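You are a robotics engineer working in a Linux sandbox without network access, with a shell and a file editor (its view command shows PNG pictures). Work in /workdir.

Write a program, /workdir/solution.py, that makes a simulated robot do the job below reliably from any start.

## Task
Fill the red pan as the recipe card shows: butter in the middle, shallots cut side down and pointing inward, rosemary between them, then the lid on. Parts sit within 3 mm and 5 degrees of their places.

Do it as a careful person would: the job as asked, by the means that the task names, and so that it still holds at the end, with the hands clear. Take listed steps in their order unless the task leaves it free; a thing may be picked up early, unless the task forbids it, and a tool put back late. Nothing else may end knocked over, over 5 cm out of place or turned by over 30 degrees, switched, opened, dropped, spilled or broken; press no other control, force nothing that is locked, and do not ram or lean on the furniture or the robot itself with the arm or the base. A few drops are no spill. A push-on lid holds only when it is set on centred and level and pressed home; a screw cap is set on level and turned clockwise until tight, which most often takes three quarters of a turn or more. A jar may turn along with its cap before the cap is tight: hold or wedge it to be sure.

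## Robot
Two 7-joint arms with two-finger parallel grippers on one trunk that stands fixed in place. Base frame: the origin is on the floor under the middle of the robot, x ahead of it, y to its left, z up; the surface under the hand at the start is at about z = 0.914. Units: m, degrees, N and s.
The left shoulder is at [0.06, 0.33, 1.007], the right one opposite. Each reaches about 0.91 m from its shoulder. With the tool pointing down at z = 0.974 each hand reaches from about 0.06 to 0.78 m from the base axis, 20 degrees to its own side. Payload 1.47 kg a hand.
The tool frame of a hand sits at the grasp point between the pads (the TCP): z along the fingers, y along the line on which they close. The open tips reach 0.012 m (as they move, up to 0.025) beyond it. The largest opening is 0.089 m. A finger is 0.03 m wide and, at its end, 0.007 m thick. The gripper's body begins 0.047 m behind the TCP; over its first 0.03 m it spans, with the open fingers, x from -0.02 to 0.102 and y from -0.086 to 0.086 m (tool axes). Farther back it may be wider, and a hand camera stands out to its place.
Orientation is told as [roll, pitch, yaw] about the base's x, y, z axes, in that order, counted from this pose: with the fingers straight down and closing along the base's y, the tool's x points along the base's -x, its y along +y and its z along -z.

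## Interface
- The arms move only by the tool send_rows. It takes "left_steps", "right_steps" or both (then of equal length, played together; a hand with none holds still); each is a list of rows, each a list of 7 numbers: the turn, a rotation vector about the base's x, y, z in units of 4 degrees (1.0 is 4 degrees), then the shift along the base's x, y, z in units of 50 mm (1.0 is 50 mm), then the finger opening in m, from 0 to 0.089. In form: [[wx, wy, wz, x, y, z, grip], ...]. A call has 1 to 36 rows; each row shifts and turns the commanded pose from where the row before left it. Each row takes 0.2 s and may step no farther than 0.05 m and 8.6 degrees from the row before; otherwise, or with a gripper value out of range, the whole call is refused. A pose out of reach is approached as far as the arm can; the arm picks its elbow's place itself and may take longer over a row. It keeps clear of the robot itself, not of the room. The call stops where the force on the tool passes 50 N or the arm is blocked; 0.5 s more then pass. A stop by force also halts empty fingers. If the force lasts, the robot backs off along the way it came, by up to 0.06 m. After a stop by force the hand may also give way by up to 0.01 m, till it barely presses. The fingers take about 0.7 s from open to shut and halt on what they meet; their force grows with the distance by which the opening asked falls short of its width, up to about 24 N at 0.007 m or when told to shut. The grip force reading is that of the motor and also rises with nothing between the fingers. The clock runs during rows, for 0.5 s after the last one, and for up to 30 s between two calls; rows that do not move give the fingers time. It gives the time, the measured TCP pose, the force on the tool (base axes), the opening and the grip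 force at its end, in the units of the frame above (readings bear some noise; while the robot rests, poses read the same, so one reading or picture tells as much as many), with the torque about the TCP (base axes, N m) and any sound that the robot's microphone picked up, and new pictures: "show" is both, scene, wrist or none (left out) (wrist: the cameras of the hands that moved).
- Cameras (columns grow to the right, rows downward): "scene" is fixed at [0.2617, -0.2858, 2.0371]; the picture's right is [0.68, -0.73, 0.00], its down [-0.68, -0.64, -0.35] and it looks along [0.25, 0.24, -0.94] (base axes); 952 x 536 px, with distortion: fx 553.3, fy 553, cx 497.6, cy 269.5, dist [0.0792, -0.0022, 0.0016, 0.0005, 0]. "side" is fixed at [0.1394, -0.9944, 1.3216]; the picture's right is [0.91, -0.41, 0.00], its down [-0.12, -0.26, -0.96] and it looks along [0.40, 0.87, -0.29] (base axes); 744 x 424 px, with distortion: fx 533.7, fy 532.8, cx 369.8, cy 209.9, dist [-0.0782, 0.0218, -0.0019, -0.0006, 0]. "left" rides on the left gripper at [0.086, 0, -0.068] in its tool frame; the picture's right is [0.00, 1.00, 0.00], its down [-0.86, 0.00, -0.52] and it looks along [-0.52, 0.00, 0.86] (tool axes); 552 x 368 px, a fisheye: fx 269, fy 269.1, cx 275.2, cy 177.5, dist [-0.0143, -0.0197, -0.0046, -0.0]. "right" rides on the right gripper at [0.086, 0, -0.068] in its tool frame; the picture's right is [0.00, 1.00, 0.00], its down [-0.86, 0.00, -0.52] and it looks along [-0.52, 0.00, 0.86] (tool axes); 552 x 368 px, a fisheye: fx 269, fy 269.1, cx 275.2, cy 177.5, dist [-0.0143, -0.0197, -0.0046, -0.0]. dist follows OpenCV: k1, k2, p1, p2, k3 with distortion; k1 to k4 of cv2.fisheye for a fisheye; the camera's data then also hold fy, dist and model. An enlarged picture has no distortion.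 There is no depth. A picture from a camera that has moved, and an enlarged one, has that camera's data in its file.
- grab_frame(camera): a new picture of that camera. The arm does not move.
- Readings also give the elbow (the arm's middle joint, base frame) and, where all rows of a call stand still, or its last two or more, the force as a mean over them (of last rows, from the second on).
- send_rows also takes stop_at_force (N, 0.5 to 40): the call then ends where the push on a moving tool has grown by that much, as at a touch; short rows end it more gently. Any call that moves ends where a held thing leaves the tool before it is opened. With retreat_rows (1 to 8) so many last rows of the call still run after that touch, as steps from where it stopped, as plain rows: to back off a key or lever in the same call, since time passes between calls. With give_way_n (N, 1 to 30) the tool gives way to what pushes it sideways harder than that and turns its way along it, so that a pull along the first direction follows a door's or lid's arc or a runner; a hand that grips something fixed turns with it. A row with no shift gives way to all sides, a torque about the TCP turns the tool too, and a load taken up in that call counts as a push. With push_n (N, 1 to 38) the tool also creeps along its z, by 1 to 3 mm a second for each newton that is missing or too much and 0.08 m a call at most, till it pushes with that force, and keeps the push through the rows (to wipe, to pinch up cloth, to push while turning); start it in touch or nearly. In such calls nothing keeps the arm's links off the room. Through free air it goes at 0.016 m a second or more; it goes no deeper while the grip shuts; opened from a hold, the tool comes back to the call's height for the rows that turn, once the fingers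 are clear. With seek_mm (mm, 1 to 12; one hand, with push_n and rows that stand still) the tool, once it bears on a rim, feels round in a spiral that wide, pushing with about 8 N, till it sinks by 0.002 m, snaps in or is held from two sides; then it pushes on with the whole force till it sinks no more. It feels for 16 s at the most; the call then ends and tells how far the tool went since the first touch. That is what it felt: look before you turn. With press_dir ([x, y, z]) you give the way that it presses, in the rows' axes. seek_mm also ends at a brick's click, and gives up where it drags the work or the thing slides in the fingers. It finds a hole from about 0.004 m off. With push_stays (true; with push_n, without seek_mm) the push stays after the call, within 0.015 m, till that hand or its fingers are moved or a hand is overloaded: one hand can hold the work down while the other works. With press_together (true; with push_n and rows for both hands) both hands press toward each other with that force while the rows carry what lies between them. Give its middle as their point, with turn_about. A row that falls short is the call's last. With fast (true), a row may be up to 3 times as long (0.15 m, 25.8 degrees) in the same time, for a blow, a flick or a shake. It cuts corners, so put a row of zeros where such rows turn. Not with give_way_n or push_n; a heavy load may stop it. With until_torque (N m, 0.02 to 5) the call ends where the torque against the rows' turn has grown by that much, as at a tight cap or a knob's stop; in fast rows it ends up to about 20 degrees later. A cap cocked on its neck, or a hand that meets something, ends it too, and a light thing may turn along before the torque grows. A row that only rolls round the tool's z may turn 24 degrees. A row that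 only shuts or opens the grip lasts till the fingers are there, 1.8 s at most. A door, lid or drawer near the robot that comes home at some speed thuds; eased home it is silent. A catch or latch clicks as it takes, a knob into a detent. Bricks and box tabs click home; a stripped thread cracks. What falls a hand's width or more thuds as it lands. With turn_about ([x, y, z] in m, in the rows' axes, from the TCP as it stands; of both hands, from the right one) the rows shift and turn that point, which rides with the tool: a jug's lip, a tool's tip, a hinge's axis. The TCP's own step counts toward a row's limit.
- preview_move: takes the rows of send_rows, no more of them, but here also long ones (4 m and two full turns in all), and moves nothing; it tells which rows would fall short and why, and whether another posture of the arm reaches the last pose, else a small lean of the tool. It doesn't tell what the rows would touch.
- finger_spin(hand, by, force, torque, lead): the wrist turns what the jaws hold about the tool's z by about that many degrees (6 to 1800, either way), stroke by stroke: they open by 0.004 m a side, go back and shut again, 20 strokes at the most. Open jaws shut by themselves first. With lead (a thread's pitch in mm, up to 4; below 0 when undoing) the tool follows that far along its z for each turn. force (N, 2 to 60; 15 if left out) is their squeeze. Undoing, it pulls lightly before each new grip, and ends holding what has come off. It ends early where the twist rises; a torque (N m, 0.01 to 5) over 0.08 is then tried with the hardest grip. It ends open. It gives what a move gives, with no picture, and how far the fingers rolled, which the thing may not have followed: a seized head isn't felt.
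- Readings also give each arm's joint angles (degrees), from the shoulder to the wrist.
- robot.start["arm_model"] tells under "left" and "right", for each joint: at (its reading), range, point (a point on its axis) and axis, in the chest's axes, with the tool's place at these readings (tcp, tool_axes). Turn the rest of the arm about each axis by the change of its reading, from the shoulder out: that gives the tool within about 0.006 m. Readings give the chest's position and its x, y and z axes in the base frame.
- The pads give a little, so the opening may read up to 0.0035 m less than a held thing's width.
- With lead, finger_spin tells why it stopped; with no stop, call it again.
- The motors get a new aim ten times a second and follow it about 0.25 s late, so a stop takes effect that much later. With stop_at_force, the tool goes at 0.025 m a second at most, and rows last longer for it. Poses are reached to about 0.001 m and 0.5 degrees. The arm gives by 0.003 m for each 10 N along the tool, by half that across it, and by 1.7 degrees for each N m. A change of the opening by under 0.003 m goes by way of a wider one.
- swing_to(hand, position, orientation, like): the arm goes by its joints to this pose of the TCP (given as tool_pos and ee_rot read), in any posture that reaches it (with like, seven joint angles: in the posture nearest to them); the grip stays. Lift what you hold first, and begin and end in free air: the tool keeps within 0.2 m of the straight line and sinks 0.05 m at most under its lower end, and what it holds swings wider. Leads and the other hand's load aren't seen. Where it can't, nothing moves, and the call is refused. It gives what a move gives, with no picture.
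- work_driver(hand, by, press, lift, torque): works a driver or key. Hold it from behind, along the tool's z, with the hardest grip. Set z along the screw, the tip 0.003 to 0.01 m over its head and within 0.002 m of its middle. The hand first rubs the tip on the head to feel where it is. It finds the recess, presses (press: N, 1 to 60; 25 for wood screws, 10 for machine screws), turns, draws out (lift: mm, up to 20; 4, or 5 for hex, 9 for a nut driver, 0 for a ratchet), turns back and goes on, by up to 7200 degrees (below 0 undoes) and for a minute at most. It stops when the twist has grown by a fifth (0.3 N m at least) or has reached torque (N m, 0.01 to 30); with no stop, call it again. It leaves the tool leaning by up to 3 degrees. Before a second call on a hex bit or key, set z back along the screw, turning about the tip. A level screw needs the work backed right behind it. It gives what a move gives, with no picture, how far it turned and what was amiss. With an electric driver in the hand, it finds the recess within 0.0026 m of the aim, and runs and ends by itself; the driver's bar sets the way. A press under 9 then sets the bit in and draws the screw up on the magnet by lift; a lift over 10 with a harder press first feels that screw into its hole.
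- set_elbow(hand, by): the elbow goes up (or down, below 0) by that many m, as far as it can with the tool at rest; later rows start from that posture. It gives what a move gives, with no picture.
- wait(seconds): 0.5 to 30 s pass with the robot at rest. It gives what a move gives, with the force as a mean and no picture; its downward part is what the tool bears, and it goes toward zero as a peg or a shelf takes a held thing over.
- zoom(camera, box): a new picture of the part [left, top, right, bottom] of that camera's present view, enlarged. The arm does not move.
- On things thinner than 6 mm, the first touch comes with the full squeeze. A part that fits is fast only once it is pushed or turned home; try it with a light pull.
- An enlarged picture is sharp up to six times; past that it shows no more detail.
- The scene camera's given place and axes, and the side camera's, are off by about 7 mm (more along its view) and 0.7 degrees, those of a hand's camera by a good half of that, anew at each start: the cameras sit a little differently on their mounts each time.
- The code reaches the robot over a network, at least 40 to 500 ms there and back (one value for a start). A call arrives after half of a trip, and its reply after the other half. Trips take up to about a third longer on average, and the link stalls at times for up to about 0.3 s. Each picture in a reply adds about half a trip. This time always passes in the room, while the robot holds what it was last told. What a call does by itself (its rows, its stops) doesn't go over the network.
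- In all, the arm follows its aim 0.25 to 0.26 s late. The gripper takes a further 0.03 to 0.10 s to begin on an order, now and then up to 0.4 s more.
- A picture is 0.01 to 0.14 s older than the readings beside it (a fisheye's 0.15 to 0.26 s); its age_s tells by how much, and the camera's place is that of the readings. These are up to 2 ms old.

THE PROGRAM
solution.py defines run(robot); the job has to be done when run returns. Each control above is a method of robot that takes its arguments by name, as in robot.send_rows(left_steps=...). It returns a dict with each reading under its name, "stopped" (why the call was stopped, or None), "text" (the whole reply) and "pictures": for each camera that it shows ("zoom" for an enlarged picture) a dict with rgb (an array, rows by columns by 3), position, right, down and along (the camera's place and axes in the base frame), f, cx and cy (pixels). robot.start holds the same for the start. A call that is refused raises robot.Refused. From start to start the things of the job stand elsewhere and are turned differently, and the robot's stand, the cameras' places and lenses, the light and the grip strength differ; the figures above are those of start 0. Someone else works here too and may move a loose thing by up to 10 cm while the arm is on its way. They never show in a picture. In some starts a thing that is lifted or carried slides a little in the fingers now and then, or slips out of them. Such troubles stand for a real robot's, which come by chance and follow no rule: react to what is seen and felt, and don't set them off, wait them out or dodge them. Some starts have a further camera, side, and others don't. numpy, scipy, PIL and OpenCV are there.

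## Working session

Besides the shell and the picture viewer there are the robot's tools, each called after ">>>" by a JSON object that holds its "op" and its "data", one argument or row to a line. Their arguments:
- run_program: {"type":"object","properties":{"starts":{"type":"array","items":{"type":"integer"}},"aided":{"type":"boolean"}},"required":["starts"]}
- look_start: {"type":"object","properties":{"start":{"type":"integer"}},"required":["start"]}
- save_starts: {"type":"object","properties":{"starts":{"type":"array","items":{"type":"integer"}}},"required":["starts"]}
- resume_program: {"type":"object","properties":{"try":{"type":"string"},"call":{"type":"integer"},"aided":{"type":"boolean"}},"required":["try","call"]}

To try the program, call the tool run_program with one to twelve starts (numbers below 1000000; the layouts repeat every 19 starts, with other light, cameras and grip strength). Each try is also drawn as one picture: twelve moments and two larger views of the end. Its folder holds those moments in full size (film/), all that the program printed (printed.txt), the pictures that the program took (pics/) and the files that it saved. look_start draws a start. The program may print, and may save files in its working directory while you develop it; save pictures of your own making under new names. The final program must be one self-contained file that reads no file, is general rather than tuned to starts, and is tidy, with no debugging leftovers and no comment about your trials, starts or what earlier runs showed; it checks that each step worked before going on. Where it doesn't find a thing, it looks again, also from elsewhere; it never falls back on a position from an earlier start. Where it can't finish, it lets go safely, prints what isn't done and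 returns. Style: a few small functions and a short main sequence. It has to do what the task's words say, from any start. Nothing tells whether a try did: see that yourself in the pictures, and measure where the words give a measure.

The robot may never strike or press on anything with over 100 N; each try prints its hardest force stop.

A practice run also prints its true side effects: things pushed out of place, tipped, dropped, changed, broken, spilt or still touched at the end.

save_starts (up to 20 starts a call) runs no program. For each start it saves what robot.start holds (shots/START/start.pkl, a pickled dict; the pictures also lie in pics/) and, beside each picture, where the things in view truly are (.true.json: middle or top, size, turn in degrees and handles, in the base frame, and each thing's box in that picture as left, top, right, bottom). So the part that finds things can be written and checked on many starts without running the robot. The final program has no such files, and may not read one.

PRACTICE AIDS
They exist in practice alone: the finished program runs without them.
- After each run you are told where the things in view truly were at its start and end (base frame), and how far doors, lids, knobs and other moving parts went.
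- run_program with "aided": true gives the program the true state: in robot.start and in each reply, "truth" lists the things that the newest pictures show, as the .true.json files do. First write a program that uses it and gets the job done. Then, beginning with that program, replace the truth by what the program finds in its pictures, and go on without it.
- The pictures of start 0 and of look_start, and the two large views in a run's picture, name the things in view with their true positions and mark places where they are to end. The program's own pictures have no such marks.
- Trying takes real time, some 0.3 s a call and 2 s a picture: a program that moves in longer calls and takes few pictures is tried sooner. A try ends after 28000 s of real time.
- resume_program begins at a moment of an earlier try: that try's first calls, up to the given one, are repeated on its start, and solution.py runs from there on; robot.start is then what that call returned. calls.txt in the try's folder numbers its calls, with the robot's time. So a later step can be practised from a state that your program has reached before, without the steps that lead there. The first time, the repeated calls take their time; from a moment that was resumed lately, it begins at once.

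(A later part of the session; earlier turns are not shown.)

```bash
cd /workdir; ls; ls dev tmp; wc -l dev/*.py; cat dev/build.sh; cat dev/dbg.py
```

```text
dev
pics
runs
shots
solution.py
start0
tmp
dev:
all.py
build.sh
dbg.py
p1_base.py
p2_hand.py
p3_see.py
p4_plan.py
p5_job.py

tmp:
A.txt
B.txt
a.png
a1.py
a2.py
a3.py
a4.py
a5.py
a6.py
a7.py
a8.py
a9.py
b.png
b1.py
b2.py
b3.py
c.png
c1.py
c2.py
c3.py
c4.py
c5.py
c6.py
cal0.py
cal1.py
card.png
cardall.py
cards.png
collect.py
d1.py
d2.py
d3.py
e1.py
e2.py
e3.py
e4.py
exp.py
explib.py
f1.py
f2.py
f3.py
fake.py
g1.py
g2.py
g3.py
g4.py
g5.py
g6.py
g7.py
h1.py
h2.py
h3.py
h4.py
lay.png
lay.py
ld.py
leaves.pkl
leaves2.pkl
lg.py
m0.png
m12.png
m16.png
m4.png
m8.png
mg.py
mont.py
mountA1.pkl
mountA12.pkl
mountA14.pkl
mountA16.pkl
mountA2.pkl
mountA26.pkl
mountA30.pkl
mountA4.pkl
mountA8.pkl
mountA9.pkl
o1.txt
o2.txt
r6.png
r7.png
r8.png
ra.png
rect.py
s1.py
s2.py
s3.py
s4.py
s5.py
s6.py
s7.py
sprigs.pkl
sv.pkl
tr.sh
u1.py
u2.py
  1258 dev/all.py
    82 dev/dbg.py
   224 dev/p1_base.py
   176 dev/p2_hand.py
   353 dev/p3_see.py
   151 dev/p4_plan.py
   354 dev/p5_job.py
  2598 total
#!/bin/bash
cd /workdir
cat dev/p1_base.py dev/p2_hand.py dev/p3_see.py dev/p4_plan.py dev/p5_job.py > dev/all.py
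if [ "$1" = final ]; then cp dev/all.py solution.py; else cat dev/all.py dev/dbg.py $2 > solution.py; fi


# ================================================================ development logging
import pickle as _pk, time as _tm, traceback as _tb
_LIMIT = 1600
_F = open('log.txt', 'w'); _P = open('log.pkl', 'wb'); _S = dict(truth=[], t=0, n=0, cell=None, short=[])
def _log(*a):
    print('%6.1f #%d' % (_S['t'], _S['n']), *a, file=_F, flush=True)
def print(*a, _p=print, **k):
    if 'file' in k: return _p(*a, **k)
    _log('PRINT', *a); _p('%d' % _S['t'], *[str(x)[:110] for x in a])
def _keep(tag, views, **k):
    vs = [dict(v.picture, rgb=cv2.imencode('.png', v.picture['rgb'], [cv2.IMWRITE_PNG_COMPRESSION, 1])[1]) for v in views]
    _pk.dump(dict(tag=tag, t=_S['t'], n=_S['n'], pics=vs, truth=_S['truth'], **k), _P); _P.flush()
def _r(x, n=1): return np.round(x, n).tolist()
def _truth(kind, p):
    ts = [t for t in _S['truth'] if kind in t['name']]
    return min(ts, key=lambda t: np.linalg.norm(np.array(t['centre']) - p)) if ts else None
def _cmp(kind, pose):
    t = _truth(kind, pose.p)
    return '' if not t else 'err %s yaw %.1f tilt %.0f/%d' % (_r((pose.p - t['centre']) * 1000), wrap(pose.yaw - t['yaw'], PERIOD.get(kind, 180)), pose.tilt, t['tilt'])
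class _Robot:
    def __init__(s, r): s.r = r; s.start = r.start; s.Refused = r.Refused
    def __getattr__(s, name):
        def call(**k):
            try: out = getattr(s.r, name)(**k)
            except Exception as e:
                _log('EXC', name, e); raise
            if _S['t'] > _LIMIT: raise RuntimeError('dev time limit')
            _S['n'] += 1; _S['t'] = out.get('time_s', _S['t'])
            if name == 'grab_frame' and out.get('truth'): _S['truth'] = out['truth']
            if out.get('stopped'): _log('  stopped', name, out['stopped'][:150])
            if name == 'preview_move' and 'fall short' in out['text']: _log('  preview', out['text'][:300])
            for line in out['text'].splitlines():
                if 'sound' in line.lower() or 'heard' in line.lower(): _log('  SOUND', line)
            return out
        return call
def _wrap(name, before=None, after=None, owner=None):
    f = getattr(owner, name) if owner else globals()[name]
    def g(*a, **k):
        if before: before(*a, **k)
        out = f(*a, **k)
        if after: after(out, *a, **k)
        return out
    setattr(owner, name, g) if owner else globals().__setitem__(name, g)
def _meta(h):
    c = _S['cell']
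    return dict(hand=h.name, mount=(h.mount.p, h.mount.R), white=h.white, pan=(c.pan.p, c.pan.R), board=(c.board.p, c.board.R))
def _st(h): return '%s p%s tw%.0f lean%.0f j7 %.0f w%.1f g%.1f F%s' % (h.name, _r(h.pose.p, 4), h.twist(h.pose), 180 - h.pose.tilt, h.reading('joint angles')[6], h.reading('width') * 1000, h.reading('grip_force'), _r(h.reading('ft_force')))
def _err(h, pose): return 'd%s r%s' % (_r((h.pose.p - pose.p) * 1000), _r(turn_of(h.pose.R @ pose.R.T)))
_wrap('__init__', after=lambda o, s, r: _S.update(cell=s), owner=Cell)
_wrap('look', after=lambda o, h, p, *a: _keep('look', o[0] + o[1], point=p, kind=_S.get('kind'), **_meta(h)), owner=Hand)
_wrap('sweep', after=lambda o, h, p: _keep('sweep', o, point=p, **_meta(h)), owner=Hand)
_wrap('overview', after=lambda o, c: _log('overview', _r(c.pan.p, 3), _r(c.board.p, 3), c.cook.name))
def _surveyed(o, c):
    t = _truth('enamel', c.pan.p)
    _log('survey pan', _r(c.pan.p, 4), _r(c.pan.yaw), t and (_r((c.pan.out(np.array([.0725, 0, .02])) - t['centre']) * 1000), t['yaw']), 'board', _cmp('bamboo', c.board), 'cpu %.0f' % _tm.process_time())
    for p in c.parts: _log('   ', p.kind, _r(p.pose.p, 3), bool(p.slot), _cmp(p.kind, p.pose))
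_wrap('survey', after=_surveyed)
_wrap('inspect', before=lambda c, p: _S.update(kind=p.kind), after=lambda o, c, p: _log('inspect', p.kind, _r(p.pose.p, 4), _r(p.pose.yaw), 'tilt %.0f' % p.pose.tilt, _cmp(p.kind, p.pose)))
_wrap('measure_rim', after=lambda o, v, c: _log('  rim', _r((o - c)[:2] * 1000)))
def _mis(o, p, g):
    if gap(p.pose.p, g.p) < .03: _log('  OFF %s %.2f' % (p.kind, o), _r(g.into(p.pose.p) * 1000), _r(wrap(p.pose.yaw - g.yaw, PERIOD[p.kind])))
_wrap('misplacement', after=_mis)
def _carry(c, part, m):
    g = part.pose.R.T @ m.pick.R
    tag = m.hand.name[0].upper() + part.kind[0] + ('~' if gap(m.goal.p, c.pan.p) > .1 else '!' if gap(part.pose.p, m.goal.p) < .02 else '>')
    _S['short'].append(tag)
    _log('CARRY', tag, 'lean %.0f/%.0f twist %.0f/%.0f spin %.0f pitch %.0f roll %.0f at %s w %.0f/%.0f' % (180 - m.pick.tilt, 180 - m.place.tilt, m.hand.twist(m.pick), m.hand.twist(m.place), wrap(bearing(g[:, 1]) - 90, 180), np.degrees(np.arcsin(g[2, 0])), np.degrees(np.arcsin(g[2, 1])), _r(part.pose.into(m.pick.out(UP * tip_length(m.width))) * 1000), m.width * 1000, m.opening * 1000), 'goal', _r(m.goal.p, 4), _r(m.goal.yaw))
_wrap('carry', before=_carry)
_wrap('nudge', before=lambda h, p, a, b: (_S['short'].append('N'), _log('NUDGE', _r(a.p, 4), _r(b.p, 4))), after=lambda o, h, p, a, b: _log('  nudged', _st(h)))
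_wrap('take', after=lambda o, h, pick, *a: _log('  took', _st(h), _err(h, pick)))
_wrap('set_down', before=lambda h, pose: _log('  over', _st(h)), after=lambda o, h, pose: _log('  down', _st(h), _err(h, pose)))
_wrap('measure_knob', before=lambda h, n: _S.update(kind='knob'), after=lambda o, h, n: _log('knob', _r(o, 4), _truth('lid', o)))
_wrap('spot_knob', after=lambda o, v, n, step: o[1] > .1 and _log('  spot_knob', _r(o[0], 4), _r(o[1], 2), step))
_wrap('lid_path', after=lambda o, c, h, k, s: _log('LID', [_r(p.p, 3) for p in o], 'lean %.0f' % (180 - o[0].tilt)))
_run = run
def run(robot):
    try: _run(_Robot(robot))
    except Exception:
        _log(_tb.format_exc()); print(_tb.format_exc()[-600:], file=__import__('sys').stdout)
    print('cpu %.0f' % _tm.process_time(), ' '.join(_S['short']))
```

```bash
cd /workdir; cat dev/p1_base.py dev/p2_hand.py
```

```text
"""Fills the pan as the recipe card shows and puts its lid on."""
import contextlib
import functools
import itertools

import cv2
import numpy as np
from scipy.optimize import approx_fprime, least_squares
from scipy.spatial.transform import Rotation

COUNTER = 0.914
UP = np.array([0.0, 0.0, 1.0])
FINGERS_DOWN = np.diag([-1.0, 1.0, -1.0])
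CAMERA_IN_TOOL = np.array([0.0866, 0.0, -0.068])
WIDE_OPEN = 0.089
MAX_TWIST = 150
TRAVEL_HEIGHT = COUNTER + 0.11


class Trouble(Exception):
    """A step did not work out; the caller may look again and retry."""


# ---------------------------------------------------------------- geometry

def turn(vector):
    return Rotation.from_rotvec(vector, degrees=True).as_matrix()


def turn_of(matrix):
    return Rotation.from_matrix(matrix).as_rotvec(degrees=True)


def wrap(angle, period=360):
    return (angle + period / 2) % period - period / 2


def heading(degrees):
    a = np.radians(degrees)
    return np.stack([np.cos(a), np.sin(a), 0 * a], -1)


def bearing(vector):
    return np.degrees(np.arctan2(vector[..., 1], vector[..., 0]))


def gap(a, b):
    return np.linalg.norm((np.asarray(a) - b)[..., :2], axis=-1)


def at_height(point, z):
    return np.array([point[0], point[1], z])


class Pose:
    """A rigid placement, or an array of them: position p and axes R (as columns)."""

    def __init__(self, p, R=np.eye(3)):
        self.p, self.R = np.array(p, float), R

    @classmethod
    def flat(cls, p, yaw):
        return cls(p, turn(yaw * UP))

    def __matmul__(self, other):
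        return Pose(self.out(other.p), self.R @ other.R)

    def __getitem__(self, index):
        return Pose(self.p[index], self.R[index])

    def out(self, points):
        return points @ self.R.T + self.p

    def into(self, points):
        return (points - self.p) @ self.R

    def moved(self, shift):
        return Pose(self.p + shift, self.R)

    def backed(self, distance):
        return self.moved(-distance * self.R[:, 2])

    def nudged(self, step):
        """Shifted by step[:3] (mm) and turned by step[3:] (degrees)."""
        return Pose(self.p + step[:3] / 1000, turn(step[3:]) @ self.R)

    @property
    def yaw(self):
        return bearing(self.R[..., 0])

    @property
    def tilt(self):
        return np.degrees(np.arccos(np.clip(self.R[..., 2, 2], -1, 1)))


# ----------------------------------------------------------------- cameras

class View:
    """A picture with its camera; mount and white correct its given place and colours."""

    def __init__(self, picture, mount=Pose([0, 0, 0]), white=1.0):
        axes = np.array([picture["right"], picture["down"], picture["along"]]).T
        self.picture, self.white = picture, white
        self.rgb = np.ascontiguousarray(picture["rgb"] / white, np.float32)
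        self.pose = Pose(picture["position"], turn(turn_of(axes))) @ mount
        self.focal = np.array([picture["f"], picture.get("fy", picture["f"])])
        self.model, self.k = picture.get("model"), picture.get("dist")
        self.centre = np.array([picture["cx"], picture["cy"]]) - (0.5 if self.model else 0)

    def fisheye_gain(self, angle):
        return np.polyval([*self.k[3::-1], 1], angle ** 2)

    def project(self, points):
        q = self.pose.into(points)
        if self.model == "fisheye":
            r = np.hypot(q[..., :1], q[..., 1:2]) + 1e-12
            angle = np.minimum(np.arctan2(r, q[..., 2:]), 1.3)
            xy = q[..., :2] / r * angle * self.fisheye_gain(angle)
        else:
            xy = q[..., :2] / np.maximum(q[..., 2:], 1e-3)
            if self.model:
                r2 = np.minimum((xy ** 2).sum(-1, keepdims=True), 1.5)
                xy = xy * (1 + self.k[0] * r2 + self.k[1] * r2 ** 2)
        return xy * self.focal + self.centre

    def on_plane(self, pixels, z):
        """Where the rays of a hand camera's pixels meet the height z."""
        xy = (pixels - self.centre) / self.focal
        if self.model == "fisheye":
            angle = r = np.linalg.norm(xy, axis=-1, keepdims=True) + 1e-12
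            for _ in range(6):
                angle = r / self.fisheye_gain(angle)
            xy = xy / r * np.tan(angle)
        rays = np.concatenate([xy, np.ones_like(xy[..., :1])], -1) @ self.pose.R.T
        return self.pose.p + rays * (z - self.pose.p[2]) / rays[..., 2:]

    def sees(self, points):
        pixels = self.project(points)
        inside = ((pixels > 2) & (pixels < np.array(self.rgb.shape[1::-1]) - 3)).all(-1)
        if self.model == "fisheye":
            x, y = np.moveaxis((pixels - self.centre) / self.focal, -1, 0)
            fingers = (y > 0.13) & (abs(x) > 0.28) | (y > 0.55)
            inside &= (np.hypot(x, y) < 0.95) & ~fingers
        return inside

    def colours(self, points):
        """The picture's colours at a two-dimensional array of points."""
        return sample(self.rgb, self.project(points))


def sample(image, pixels):
    pixels = pixels.astype(np.float32)
    return cv2.remap(image, pixels[..., 0], pixels[..., 1], cv2.INTER_LINEAR,
                     borderMode=cv2.BORDER_REPLICATE)


def grid(pose, half, step):
    """Points on the xy plane of a pose, as the pixels of a top view."""
    xs, ys = (np.arange(-n, n + 1) * step for n in np.round(np.broadcast_to(half, 2) / step))
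    return pose.out(np.stack(np.broadcast_arrays(xs[None], ys[:, None], 0.0), -1))


def blur(image, sigma):
    return cv2.GaussianBlur(image.astype(np.float32), (0, 0), sigma)


def speckles(view, points):
    """The fine pattern in a top view of the counter, and where it shows bare granite."""
    grey = view.colours(points).mean(-1)
    pattern = (blur(grey, 1) - blur(grey, 5)) / (blur(grey, 8) + 1)
    near = gap(points, view.pose.p) < 1.3 * (view.pose.p[2] - COUNTER)
    bare = view.sees(points) & near & (cv2.cornerMinEigenVal(pattern, 9) > 0.012 ** 2)
    bare = cv2.morphologyEx(np.uint8(bare), cv2.MORPH_CLOSE, np.ones((7, 7)))
    return pattern, cv2.erode(bare, np.ones((29, 29))) > 0


def match_counter(views, reach):
    """Pixel pairs that show the same speckle of the counter in two views."""
    middle = np.mean([view.pose.p for view in views], 0)
    points = grid(Pose(at_height(middle, COUNTER)), 0.36, 0.001)
    maps, pairs, h = [speckles(view, points) for view in views], [], 12
    for i, j in itertools.combinations(range(len(views)), 2):
        (first, usable_i), (second, usable_j) = maps[i], maps[j]
        found = []
        for y, x in np.argwhere((usable_i & usable_j)[40:-40:10, 40:-40:10]) * 10 + 40:
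            w = h + reach
            score = cv2.matchTemplate(second[y - w:y + w + 1, x - w:x + w + 1],
                                      first[y - h:y + h + 1, x - h:x + h + 1], cv2.TM_CCOEFF_NORMED)
            _, best, _, (u, v) = cv2.minMaxLoc(score)
            if best < 0.75 or not (0 < u < 2 * reach and 0 < v < 2 * reach):
                continue
            before, after = score[[v, v - 1], [u - 1, u]], score[[v, v + 1], [u + 1, u]]
            sharpness = 2 * best - before - after
            if sharpness.min() > 0.03:
                shift = np.array([u, v]) - reach + (after - before) / (2 * sharpness)
                found.append([points[y, x], points[y, x] + np.append(shift, 0) / 1000])
        if found:
            found = np.array(found)
            pairs.append((i, views[i].project(found[:, 0]), j, views[j].project(found[:, 1])))
    return pairs


def solve_mount(pictures):
    """The correction of a hand camera's mount that makes its pictures agree, and the granite's colour."""
    def views_for(step):
        return [View(picture, Pose([0, 0, 0]).nudged(step)) for picture in pictures]

    def mismatch(step):
        views = views_for(step)
        return np.concatenate([(views[i].on_plane(a, COUNTER) - views[j].on_plane(b, COUNTER))[:, :2].ravel()
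                               for i, a, j, b in pairs]) * 1000

    step = np.zeros(6)
    for reach, scales in ((26, (5, 1)), (4, (0.3,))):
        pairs = match_counter(views_for(step), reach)
        if len(pairs) < 3:
            raise Trouble("too little of the counter is in view to calibrate a hand camera")
        for scale in scales:
            step = least_squares(mismatch, step, loss="cauchy", f_scale=scale).x
    if (abs(mismatch(step)) < 0.5).sum() < 120:
        raise Trouble("a hand camera's pictures do not agree")
    views = views_for(step)
    granite = np.concatenate([sample(blur(views[i].rgb, 4), a[None])[0] for i, a, _, _ in pairs])
    return Pose([0, 0, 0]).nudged(step), np.median(granite, 0)


# -------------------------------------------------------------------- arms

def tip_length(opening):
    """How far the fingertips reach beyond the TCP at this opening."""
    return np.sqrt(0.055 ** 2 - (opening / 2 - 0.009) ** 2) - 0.0295


class Hand:
    """One arm with its gripper and camera."""

    def __init__(self, robot, name):
        self.robot, self.name = robot, name
        self.side = 1 if name == "left" else -1
        self.shoulder = np.add(robot.start["chest position"], robot.start["arm_model"][name]["point"][1])
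        self.mount, self.white, self.opening = Pose([0, 0, 0]), None, WIDE_OPEN
        self.read(robot.start)

    def read(self, reply):
        self.reply = reply
        axes = Rotation.from_euler("xyz", self.reading("ee_rot"), degrees=True).as_matrix()
        self.pose = Pose(self.reading("tool_pos"), axes @ FINGERS_DOWN)

    def reading(self, key):
        return np.array(self.reply[f"{self.name}_{key}"])

    def compose(self, p, twist, lean=0 * UP):
        """The tool at p, twisted from 'camera away from the shoulder', then leaned."""
        yaw = bearing(p - self.shoulder) + 180 + twist
        return Pose(p, turn(lean) @ turn(yaw * UP) @ FINGERS_DOWN)

    def twist(self, pose):
        x, z = pose.R[..., 0], pose.R[..., 2]
        return wrap(bearing(x + z * x[..., 2:] / (1.000001 - z[..., 2:])) - bearing(pose.p - self.shoulder))

    def decompose(self, pose):
        axis = np.cross(-UP, pose.R[:, 2])
        return np.r_[pose.p, self.twist(pose), axis / (np.linalg.norm(axis) + 1e-12) * (180 - pose.tilt)]

    def leaning(self, p, lean, twist=0):
        """The tool at p with its fingers pointing away from the shoulder by this angle."""
        return self.compose(p, twist, lean * np.cross(heading(bearing(p - self.shoulder)), UP))

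    def spare_reach(self, pose):
        """How far the elbow is from straight at this pose."""
        along = pose.R[..., 2]
        back = self.shoulder - (pose.p - 0.2467 * along)
        height = (back * along).sum(-1)
        return 0.638 - np.hypot(height, np.sqrt((back ** 2).sum(-1) - height ** 2) - 0.076)

    def within_reach(self, pose):
        """The pose, drawn toward the shoulder as far as need be."""
        inward = -heading(bearing(pose.p - self.shoulder))
        while self.spare_reach(pose) < 0 and gap(pose.p, self.shoulder) > 0.2:
            pose = pose.moved(0.004 * inward)
        return pose

    def strain(self, pose):
        """How awkward it is to work at a pose; infinite where the arm cannot."""
        twist, lean = abs(self.twist(pose)), 180 - pose.tilt
        able = (self.spare_reach(pose.moved(0.025 * UP)) > 0) & (twist < MAX_TWIST) & (lean < 72)
        return np.where(able, 0.15 * lean + (lean / 18) ** 3 + 0.02 * twist + (twist / 125) ** 10, np.inf)

    def rows_through(self, poses, steps, swing=7.5):
        """Rows of at most these shifts and this turn that keep the wrist within its range."""
        here, last, rows = self.decompose(self.pose), self.pose, []
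        joint = self.side * self.reading("joint angles")[6]
        here[3] = joint + wrap(here[3] - joint)
        for pose, step in zip(poses, np.broadcast_to(steps, len(poses))):
            there = self.decompose(pose)
            for count in itertools.count(int(np.linalg.norm(pose.p - last.p) / step) + 1):
                path = [self.compose(s[:3], s[3], s[4:]) for s in np.linspace(here, there, count + 1)[1:]]
                more = np.array([np.r_[turn_of(b.R @ a.R.T) / 4, (b.p - a.p) / 0.05, self.opening]
                                 for a, b in zip([last] + path, path)])
                if np.linalg.norm(more[:, :3], axis=1).max() * 4 < swing and abs(there - here)[3] / count < 90:
                    break
            here, last, rows = there, pose, rows + more.tolist()
        return rows

    def can_follow(self, poses):
        rows = self.rows_through(poses, 0.3, 40)[:36]
        return "fall short" not in self.robot.preview_move(**{f"{self.name}_steps": rows})["text"]

    def send(self, rows, **options):
        """Play the rows; gives the reason if they were stopped."""
        for first in range(0, len(rows), 36):
            self.read(self.robot.send_rows(**{f"{self.name}_steps": rows[first:first + 36]}, **options))
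            if self.reply["stopped"]:
                return self.reply["stopped"]

    def still(self, count):
        return [[0.0] * 6 + [float(self.opening)]] * count

    def move(self, *poses, step=0.04, rest=0):
        """Go through the poses, then stand still for so many rows."""
        stopped = self.send(self.rows_through(poses, step) + self.still(rest))
        if stopped:
            raise Trouble(stopped)
        if self.distance(poses[-1]) > 0.01:
            raise Trouble(f"the {self.name} hand fell short of its pose")

    def settle(self, pose):
        """Take up a pose close by exactly."""
        for _ in range(3):
            if self.distance(pose) < 0.0004 and np.linalg.norm(turn_of(pose.R @ self.pose.R.T)) < 0.4:
                return
            self.move(pose, step=0.004, rest=1)

    def feel(self, pose, step, force=3):
        """Go slowly toward the pose; true if a touch ended the move."""
        return self.send(self.rows_through([pose], step) + self.still(1), stop_at_force=force)

    def distance(self, pose):
        return np.linalg.norm(self.pose.p - pose.p)

    def grip(self, opening, rest=2):
        self.opening = float(np.clip(opening, 0, WIDE_OPEN))
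        self.send(self.still(1 + rest))

    def holding(self):
        return self.reading("grip_force") > 3 and self.reading("width") > 0.008

    def raised(self, pose, z):
        return self.within_reach(pose.moved(max(z - pose.p[2], 0) * UP))

    def let_go(self, opening, level=TRAVEL_HEIGHT):
        """Open the fingers, draw them back and rise."""
        self.grip(opening, rest=1)
        back = self.within_reach(self.pose.backed(0.025))
        self.move(back, self.raised(back, level), step=(0.008, 0.02))

    def park(self):
        rest = self.compose(self.shoulder + [0.27, 0.13 * self.side, 0.17], -self.side * 30)
        if self.distance(rest) > 0.02:
            self.move(rest)
            self.read(self.robot.set_elbow(hand=self.name, by=0.2))

    def picture(self, reply, key):
        return dict(reply["pictures"][key], position=self.pose.out(CAMERA_IN_TOOL))

    def picture_from(self, pose):
        self.opening = WIDE_OPEN
        self.move(self.raised(pose, TRAVEL_HEIGHT - 0.01), rest=5)
        return self.picture(self.robot.grab_frame(camera=self.name), self.name)

    def sweep(self, middle):
        """Views of the counter around a point from five poses; the first sweep calibrates the camera."""
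        stations = ((135, 0, 0.06, 0.246), (45, 0, -0.06, 0.196), (0, -0.1, 0, 0.246),
                    (-45, 0, 0.06, 0.196), (-135, 0, -0.06, 0.246))
        pictures = [self.picture_from(self.compose(at_height(middle, COUNTER) + shift, -self.side * twist))
                    for twist, *shift in stations]
        if self.white is None:
            self.mount, self.white = solve_mount(pictures)
        return [View(picture, self.mount, self.white) for picture in pictures]

    def viewpoint(self, point, sideways, twist):
        """The most upright pose in reach that has the point in front of the camera."""
        for lean in range(0, 46, 5):
            axes = self.leaning(point, lean, twist).R
            pose = Pose(point - axes @ [0.03, sideways, 0.10], axes)
            if self.spare_reach(pose) > 0:
                break
        return pose

    def look(self, point, twist=0):
        """Whole and enlarged views of a point from two sides."""
        wholes, close_ups = [], []
        for sideways in (-0.05, 0.05):
            whole = View(self.picture_from(self.viewpoint(point, sideways, twist)), self.mount, self.white)
            half = whole.focal[0] * 0.06 / np.linalg.norm(point - whole.pose.p)
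            middle = np.clip(whole.project(point), half, np.array(whole.rgb.shape[1::-1]) - half)
            zoomed = self.robot.zoom(camera=self.name, box=[int(v) for v in np.r_[middle - half, middle + half]])
            wholes.append(whole)
            close_ups.append(View(self.picture(zoomed, "zoom"), self.mount, self.white))
        return wholes, close_ups
```

```bash
cd /workdir; cat dev/p3_see.py
```

```text
# ------------------------------------------------------------------ things

def revolved(xs, radii, sweep=360, height=1.0, base=0.0):
    """Points on a body of revolution about x, from its profile in mm."""
    x = np.union1d(xs, np.arange(xs[0], xs[-1], 3.0))
    ring = np.roll(heading(np.arange(0, sweep + 1, 7.5 if sweep < 360 else 15)), 1, -1) * [0, 1, height]
    points = np.interp(x, xs, radii)[:, None, None] * ring + x[:, None, None] * [1, 0, 0] + base * UP
    return points.reshape(-1, 3) / 1000


def block(size, rounding):
    """Points on a box with rounded edges, from its size in mm."""
    core = np.array(size) / 2 - rounding
    marks = [np.r_[-half - rounding, np.linspace(-half, half, 7), half + rounding] for half in core]
    points = np.array([p for p in itertools.product(*marks) if (np.abs(p) > core).any()])
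    outward = points - np.clip(points, -core, core)
    return (points - outward + rounding * outward / np.linalg.norm(outward, axis=1)[:, None]) / 1000


def needle(number, angle):
    """Points on one of the flat needles that spiral round a sprig's stem, from its angle to the stem."""
    tip = turn([137.508 * number, 0, 0]) @ turn([0, -angle, 0]) @ [12, 0, 0] - 0.7 * UP
    shares = [(0, 0, 0), (0.3, 1.35, 0), (0.3, -1.35, 0), (0.6, 1.2, 0), (0.6, -1.2, 0),
              (0.45, 0, 0.3), (0.45, 0, -0.3), (1, 0, 0)]
    return (shares @ np.array([tip, heading(bearing(tip) + 90), UP]) + [0.785 * number - 26.3, 0, 0]) / 1000


NEEDLES = np.array([needle(*pair) for pair in enumerate([
    39, 34, 34, 45, 43, 43, 38, 35, 32, 36, 42, 38, 47, 39, 33, 37, 40, 42, 27, 38, 40, 38,
    44, 36, 31, 42, 31, 33, 42, 40, 36, 39, 42, 33, 39, 34, 40, 35, 39, 38, 37, 38, 36, 39,
    31, 34, 33, 27, 26, 28, 29, 35, 32, 28, 34, 21, 24, 26, 21, 25, 21, 22, 18, 13])])
SHALLOT = revolved([-26.7, -26, -24, -21, -17, -12, -7, -2, 3, 8, 13, 18, 26.7],
                   [0, 5.7, 9.3, 12.3, 14.5, 16.2, 16.7, 16.4, 15.5, 13.8, 11.4, 8, 1.2], 180, 1.13, -9.5)
BODY = {"butter": block((28, 28, 17), 1.5), "shallot": SHALLOT, "rosemary": revolved([-36, 36], [8, 8])}
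LOOKS = {**BODY, "board": block((230, 280, 12), 2),
         "knob": np.roll(revolved([-7, -6, 6, 7], [16, 17, 17, 16]), -1, 1),
         "rosemary": revolved([-26, -19, -10, 15, 28, 33], [1, 6, 6.8, 6.3, 4.7, 1.5])}
AREA = {"butter": 1050e-6, "shallot": 1400e-6, "rosemary": 680e-6, "board": 0.065}
BOARD_TOP, PAN_FLOOR, PAN_RIM, HANDLE_MIDDLE, KNOB_MIDDLE = COUNTER + np.array([12, 5, 50, 35, 45]) / 1000
PART_MIDDLE = COUNTER + 0.016
RIM_RADIUS = 0.1161
BOARD_HALF = np.array([0.115, 0.14])


def resting(kind, point, yaw, lean=0 * UP):
    """The pose of a part that lies on this point: flat, or leaned about its own axes."""
    axes = turn(yaw * UP) @ turn(lean)
    return Pose(point - (BODY[kind] @ axes[2]).min() * UP, axes)


# -------------------------------------------------------------- perception

def coloured(view, points, kind):
    """Where a top view shows the colour of this kind of thing."""
    rgb = blur(view.colours(points), 1)
    light = rgb.mean(-1)
    r, g, b = np.moveaxis(rgb, -1, 0) / (light + 0.03)
    yellow = 2 * g - r - b > max(0.21, np.percentile((2 * g - r - b)[::4, ::4], 75) + 0.05)
    saturated = (rgb * view.white)[..., 1] > 238
    washed_out = saturated | (abs(g - r - 0.02) < 0.06) & (light > 1.5)
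    return view.sees(points) & {
        "butter": yellow & (g - r < 0.03) & (r - b > 0.25) & (light > 0.5) | washed_out & (g - b > 0.22),
        "glare": washed_out & (g - b > np.where(saturated, -0.08, 0.03)),
        "shallot": b - g + 0.3 * np.minimum(r - g, 0.3) > 0.15,
        "shaded shallot": (r + b - 2 * g > 0.2) & (b - g > -0.05) & (r - g < 0.8),
        "rosemary": (g - np.maximum(r, b) > 0.07) & (light < 1.6),
        "board": (g - b > 0.15) & (r - g > 0.1) & (r - g < 1.3 * (g - b)),
        "enamel": (abs(r - b) < 0.33) & (light > 1.15),
        "red": (r - g > 0.35) & (abs(g - b) < 0.2 * (r - g)),
    }[kind]


def redness(view, points):
    rgb = view.colours(points)
    return (rgb[..., 0] - rgb[..., 1]) / (rgb.mean(-1) + 0.03)


def disc(diameter):
    return cv2.getStructuringElement(cv2.MORPH_ELLIPSE, (int(diameter) | 1,) * 2)


def patches(view, points, kind, glare=False):
    """The patches in a top view that may be of this kind, as (flat pose, outline); glare may count too."""
    step = gap(points[0, 0], points[0, 1])
    mask = np.uint8(coloured(view, points, kind) | (glare and coloured(view, points, "glare")))
    if kind == "rosemary":
        mask = cv2.dilate(cv2.morphologyEx(mask, cv2.MORPH_OPEN, disc(0.0008 / step)), disc(0.012 / step))
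        mask &= cv2.morphologyEx(blur(redness(view, points), 1), cv2.MORPH_BLACKHAT, disc(0.018 / step)) > 0.13
        mask = cv2.morphologyEx(mask, cv2.MORPH_CLOSE, disc(0.004 / step))
    mask = cv2.morphologyEx(mask, cv2.MORPH_OPEN, disc(0.003 / step))
    if kind == "shallot":
        mask = cv2.dilate(mask, disc(0.016 / step)) & coloured(view, points, "shaded shallot")
        purple = view.colours(points) @ [1, -2, 1]
        mask &= cv2.erode(mask, disc(0.003 / step)) | (blur(purple, 1) > blur(purple, 3))
        mask = cv2.morphologyEx(mask, cv2.MORPH_OPEN, disc(0.003 / step))
    inner = cv2.erode(np.uint8(view.sees(points)), disc(5), borderValue=0) > 0
    for contour in cv2.findContours(mask, cv2.RETR_EXTERNAL, cv2.CHAIN_APPROX_NONE)[0]:
        share = cv2.contourArea(contour) * step ** 2 / AREA[kind]
        if not 0.3 < share < 4:
            continue
        inside = points[cv2.drawContours(0 * mask, [contour], 0, 1, -1) > 0]
        axis = np.linalg.eigh(np.cov(inside.T))[1][:, -1]
        x, y = contour[::max(1, len(contour) // 120), 0].T
        for piece in np.array_split(inside[np.argsort(inside @ axis)], max(1, int(share + 0.35))):
            axis = np.linalg.eigh(np.cov(piece.T))[1][:, -1]
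            yield Pose.flat(piece.mean(0), bearing(axis)), points[y, x][inner[y, x]]


def cast(points, eye, z):
    """Where (mm) the rays from the eye through the points meet the height z."""
    return (eye + (points - eye) * (z - eye[2]) / (points[..., 2:] - eye[2]))[..., :2] * 1000


def off_silhouette(points, eye, outline):
    """How far (mm) each point of an outline lies outside a convex body seen from the eye."""
    shadow = cast(points, eye, outline[0, 2])
    hull = shadow[cv2.convexHull(np.float32(shadow), returnPoints=False)[:, 0]]
    normals = heading(bearing(np.roll(hull, -1, 0) - hull) - 90)[:, :2]
    return (outline[:, :2] * 1000 @ normals.T - (hull * normals).sum(1)).max(1)


def fit_silhouettes(kind, outlines, pose, free, scales=(3, 0.5)):
    """The pose whose silhouettes follow the (eye, outline) pairs, and the share of them that it misses."""
    def nudged(values):
        step = np.zeros(6)
        step[free] = values
        return pose.nudged(step)

    def misfit(values):
        points = nudged(values).out(LOOKS[kind])
        return np.concatenate([off_silhouette(points, *pair) for pair in outlines] + [0.02 * values]) / rough

    values, rough = np.zeros(len(free)), 2 if kind == "rosemary" else 1
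    for scale in scales:
        values = least_squares(misfit, values, loss="cauchy", f_scale=scale, max_nfev=25, xtol=1e-3,
                               jac=lambda v: approx_fprime(v, misfit, 0.02)).x
    return nudged(values), np.mean(1 - np.exp(-misfit(values) ** 2))


def needle_lean(view, pose):
    """Above 0 if a sprig's needles fan out toward the +x of the pose, below 0 if the other way."""
    points = grid(pose, (0.024, 0.007), 0.00025)
    across, along = np.gradient(np.log(blur(view.colours(points).mean(-1), 1) + 0.1))
    return -(along * across * np.sign(pose.into(points)[..., 1])).sum() / (along ** 2 + across ** 2).sum()


def upright(kind, pose):
    """The most upright of the poses in which a part looks the same."""
    if kind == "rosemary":
        x = pose.R[:, 0]
        y = heading(pose.yaw + 90)
        return Pose(pose.p, np.array([x, y, np.cross(x, y)]).T)
    if kind == "butter" and pose.tilt > 90:
        return Pose(pose.p, pose.R @ turn([180, 0, 0]))
    return pose


def measure_part(kind, views, near, ground):
    """The pose of the part that the close-ups show near a point; ground gives the height under it."""
    def clearance(pose):
        body = pose.out(BODY[kind])
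        return body[:, 2] - ground(body)

    points = grid(Pose(at_height(near, PART_MIDDLE)), 0.075, 0.0003)
    outlines, guesses, glare = [], [], kind == "butter" and ground(near) in (COUNTER, BOARD_TOP)
    for view in views:
        found = [patch for patch in patches(view, points, kind, glare) if len(patch[1]) > 20]
        if not found:
            raise Trouble(f"no {kind} is in view where it was expected")
        guess, outline = min(found, key=lambda patch: gap(patch[0].p, near))
        guesses.append(guess)
        outlines.append((view.pose.p, outline[gap(outline, guess.p) < 0.04]))
    middle, yaw = np.mean([guess.p for guess in guesses], 0), guesses[0].yaw
    starts = {"butter": itertools.product((0, 45, 90, 135), (0, -45, 45, 90)),
              "shallot": itertools.product((0, 180), (0, -25, 25, -155, 155)), "rosemary": ((0, 0), (180, 0))}[kind]
    fits = [fit_silhouettes(kind, outlines, Pose(middle, turn((yaw + spin) * UP) @ turn([roll, 0, 0])), range(6))
            for spin, roll in starts]
    if kind == "rosemary":
        fits = [fit for fit in fits if sum(needle_lean(view, upright(kind, fit[0])) for view in views) > 0] or fits
    pose, missed = min(fits, key=lambda fit: fit[1] + 6 * abs(clearance(fit[0]).min()))
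    pose = upright(kind, pose)
    for level in np.unique(ground(pose.out(BODY[kind])))[:2]:
        lying, missed_lying = fit_silhouettes(kind, outlines, resting(kind, at_height(pose.p, level), pose.yaw), [0, 1, 5])
        if missed_lying < missed + 0.09 and np.mean(clearance(lying) < -0.002) < 0.03:
            pose, missed = lying, missed_lying
            break
    if missed > 0.45:
        raise Trouble(f"the pictures of the {kind} do not agree")
    return pose


def match_needles(views, pose):
    """The pose of a sprig that lies flat, refined by its needles, and how far it is rolled about its stem."""
    def detail(image):
        return blur(image, 1) - blur(image, 5)

    def drawn(eye, roll):
        image = np.zeros((81, 321), np.uint8)
        for points in cast(NEEDLES @ turn([roll, 0, 0]).T, eye, 0) * 4 + [160, 40]:
            cv2.fillConvexPoly(image, cv2.convexHull(np.int32(points * 8)), 1, shift=3)
        return detail(image)

    frames = [Pose.flat(pose.p, pose.yaw + change) for change in np.arange(-4.2, 4.3, 0.6)]
    seen = [[detail(np.minimum(-redness(view, grid(frame, (0.046, 0.014), 0.00025)), 0.3)) for view in views]
            for frame in frames]
    matches = [(0.4, pose, 0)]
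    for roll in range(-135, 181, 45):
        drawings = [drawn(pose.into(view.pose.p), roll) for view in views]
        for frame, images in zip(frames, seen):
            peaks = [cv2.minMaxLoc(cv2.matchTemplate(*pair, cv2.TM_CCOEFF_NORMED)) for pair in zip(images, drawings)]
            shift = np.append(np.mean([peak[3] for peak in peaks], 0) - [24, 16], 0) * 0.00025
            matches.append((np.mean([peak[1] for peak in peaks]), frame @ Pose(shift), roll))
    return max(matches, key=lambda match: match[0])[1:]


def sightings(views, middle, kind):
    """Where at least two of the views show a part of this kind, as rough poses, the surest first."""
    points = grid(Pose(at_height(middle, PART_MIDDLE)), 0.5, 0.001)
    poses = [pose for view in views for pose, _ in patches(view, points, kind)]
    while poses:
        spots = np.array([pose.p for pose in poses])
        distances = gap(spots[:, None], spots)
        best = (distances < 0.014).sum(1).argmax()
        if (distances[best] < 0.014).sum() < 2:
            return
        yield Pose(spots[distances[best] < 0.014].mean(0), poses[best].R)
        poses = list(itertools.compress(poses, distances[best] > 0.028))


def vote(views, points, opinion):
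    """The mean of the views' opinions on each point; steep views count more."""
    rays = np.array([view.pose.p - points for view in views])
    weights = np.array([view.sees(points) for view in views]) * rays[..., 2] ** 2 / (rays ** 2).sum(-1)
    return np.float32((weights * [opinion(view) for view in views]).sum(0) / (weights.sum(0) + 0.4))


def colour_vote(views, points, kind):
    return vote(views, points, lambda view: coloured(view, points, kind))


def mean_over(image, region):
    return cv2.filter2D(image, -1, np.float32(region / region.sum()), borderType=cv2.BORDER_CONSTANT)


def ring(inner, outer, step):
    radius = gap(grid(Pose([0, 0, 0]), outer, step), 0)
    return (radius >= inner) & (radius <= outer)


def best_spot(points, score):
    return points.reshape(-1, 3)[score.argmax()], score.max()


def spot_pan(views, middle, half):
    """The rough centre of the pan: pale enamel with red around it."""
    points = grid(Pose(at_height(middle, PAN_RIM - 0.01)), half, 0.003)
    red = np.maximum(colour_vote(views, points, "red"), colour_vote(views, points + 0.01 * UP, "red"))
    enamel = mean_over(colour_vote(views, points, "enamel") - red, ring(0, 0.105, 0.003))
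    return best_spot(points, np.maximum(enamel, 0) ** 2 * mean_over(cv2.dilate(red, disc(5)), ring(0.112, 0.13, 0.003)))


def spot_board(views, middle, half):
    """The rough pose of the board: a wooden rectangle of its size with none around it."""
    points = grid(Pose(at_height(middle, BOARD_TOP)), half, 0.004)
    wood, found = colour_vote(views, points, "board"), []
    for yaw in range(0, 180, 6):
        beyond = (abs(grid(Pose.flat([0, 0, 0], -yaw), 0.24, 0.004))[..., :2] - BOARD_HALF).max(-1)
        spot, score = best_spot(points, mean_over(wood, beyond < 0) - 2 * mean_over(wood, abs(beyond - 0.025) < 0.015))
        found.append((Pose.flat(spot - 0.006 * UP, yaw), score))
    return max(found, key=lambda pair: pair[1])


def spot_knob(views, near, step):
    """The lid's knob within 5 cm of a point: a dark patch of its shape with brighter ground on every side."""
    def contrast(view):
        light = np.clip(view.colours(points).mean(-1), 0.4, 1.1)
        beyond = off_silhouette(LOOKS["knob"] + near, view.pose.p, around.reshape(-1, 3)).reshape(sector.shape)
        band = np.sign(beyond) * (abs(beyond) < 3)
        rises = [mean_over(light, (sector == n) & (band > 0)) - mean_over(light, (sector == n) & (band < 0))
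                 for n in range(6)]
        return np.min(rises, 0) + np.mean(rises, 0) - np.maximum(mean_over(light, beyond < 0) - 0.7, 0)

    points, around = grid(Pose(near), 0.08, step), grid(Pose(near), 0.03, step)
    sector = (bearing(around - near) + 180) // 60 % 6
    views = [view for view in views if view.sees(points[::10, ::10]).any()]
    if not views:
        return near, 0
    return best_spot(points, vote(views, points, contrast) * (abs(points - near).max(-1) < 0.052))


def measure_board(views, board):
    points = grid(Pose(at_height(board.p, BOARD_TOP)), 0.3, 0.001)
    outlines = [(view.pose.p, outline) for view in views
                for pose, outline in patches(view, points, "board") if gap(pose.p, board.p) < 0.15]
    if not outlines:
        raise Trouble("the board is not in view")
    return fit_silhouettes("board", outlines, board, [0, 1, 5], (10, 2, 0.5))[0]


def rim_points(views, centre, reach):
    """Where, going out from the centre, the pan's pale inside turns into its red rim."""
    radii = RIM_RADIUS + np.arange(-reach, reach, 0.0002)
    points = at_height(centre, PAN_RIM) + heading(np.arange(0, 360, 2.0))[:, None] * radii[:, None]
    found = []
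    for view in views:
        rise = np.gradient(blur(redness(view, points), 2), axis=1)
        rows = np.flatnonzero(view.sees(points).all(1) & (rise.max(1) > 0.012))
        found.append(points[rows, rise[rows].argmax(1)])
    return np.concatenate(found)


def measure_rim(views, centre):
    """The centre of the pan's rim."""
    def misfit(xy):
        return (gap(rim, np.append(xy, 0)) - RIM_RADIUS) * 1000

    for reach, scale in ((0.03, 5), (0.005, 0.4)):
        rim = rim_points(views, centre, reach)
        if len(rim) < 60:
            raise Trouble("the pan's rim is not in view")
        centre = at_height(least_squares(misfit, centre[:2], loss="cauchy", f_scale=scale).x, PAN_RIM)
    if np.median(abs(misfit(centre[:2]))) > 0.8:
        raise Trouble("the pan's rim is not clearly in view")
    return centre


def measure_pan(views, centre):
    """The pose of the pan's floor, with x along the handle."""
    centre = at_height(measure_rim(views, centre), HANDLE_MIDDLE)
    angles = np.arange(0, 360, 0.5)
    points = centre + heading(angles)[:, None] * np.arange(0.15, 0.25, 0.002)[:, None]
    pose = Pose.flat(centre, angles[blur(colour_vote(views, points, "red"), 6).mean(1).argmax()])
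    points = grid(pose.moved(0.2 * pose.R[:, 0]), (0.05, 0.025), 0.0005)
    turns = []
    for view in views:
        red = np.clip(redness(view, points) - 0.2, 0, 0.4) * view.sees(points).all(0)
        columns = red.sum(0) > 10
        turns.append((red * bearing(pose.into(points))).sum(0)[columns] / red.sum(0)[columns])
    turns = np.concatenate(turns)
    if len(turns) < 100:
        raise Trouble("the pan's handle is not in view")
    return Pose.flat(at_height(centre, PAN_FLOOR), pose.yaw + turns.mean())


def balanced(picture):
    """A view of an uncalibrated camera, with its colours set by the grey things at counter height."""
    points = grid(Pose([0.5, 0, COUNTER]), (0.3, 0.5), 0.005)
    view = View(picture)
    colours = blur(view.colours(points), 2)[view.sees(points)]
    grey = colours[(np.ptp(colours, axis=1) < 0.3 * colours.mean(1)) & (colours.mean(1) > 25)]
    return View(picture, white=np.median(grey, 0) if len(grey) > 100 else 90)
```

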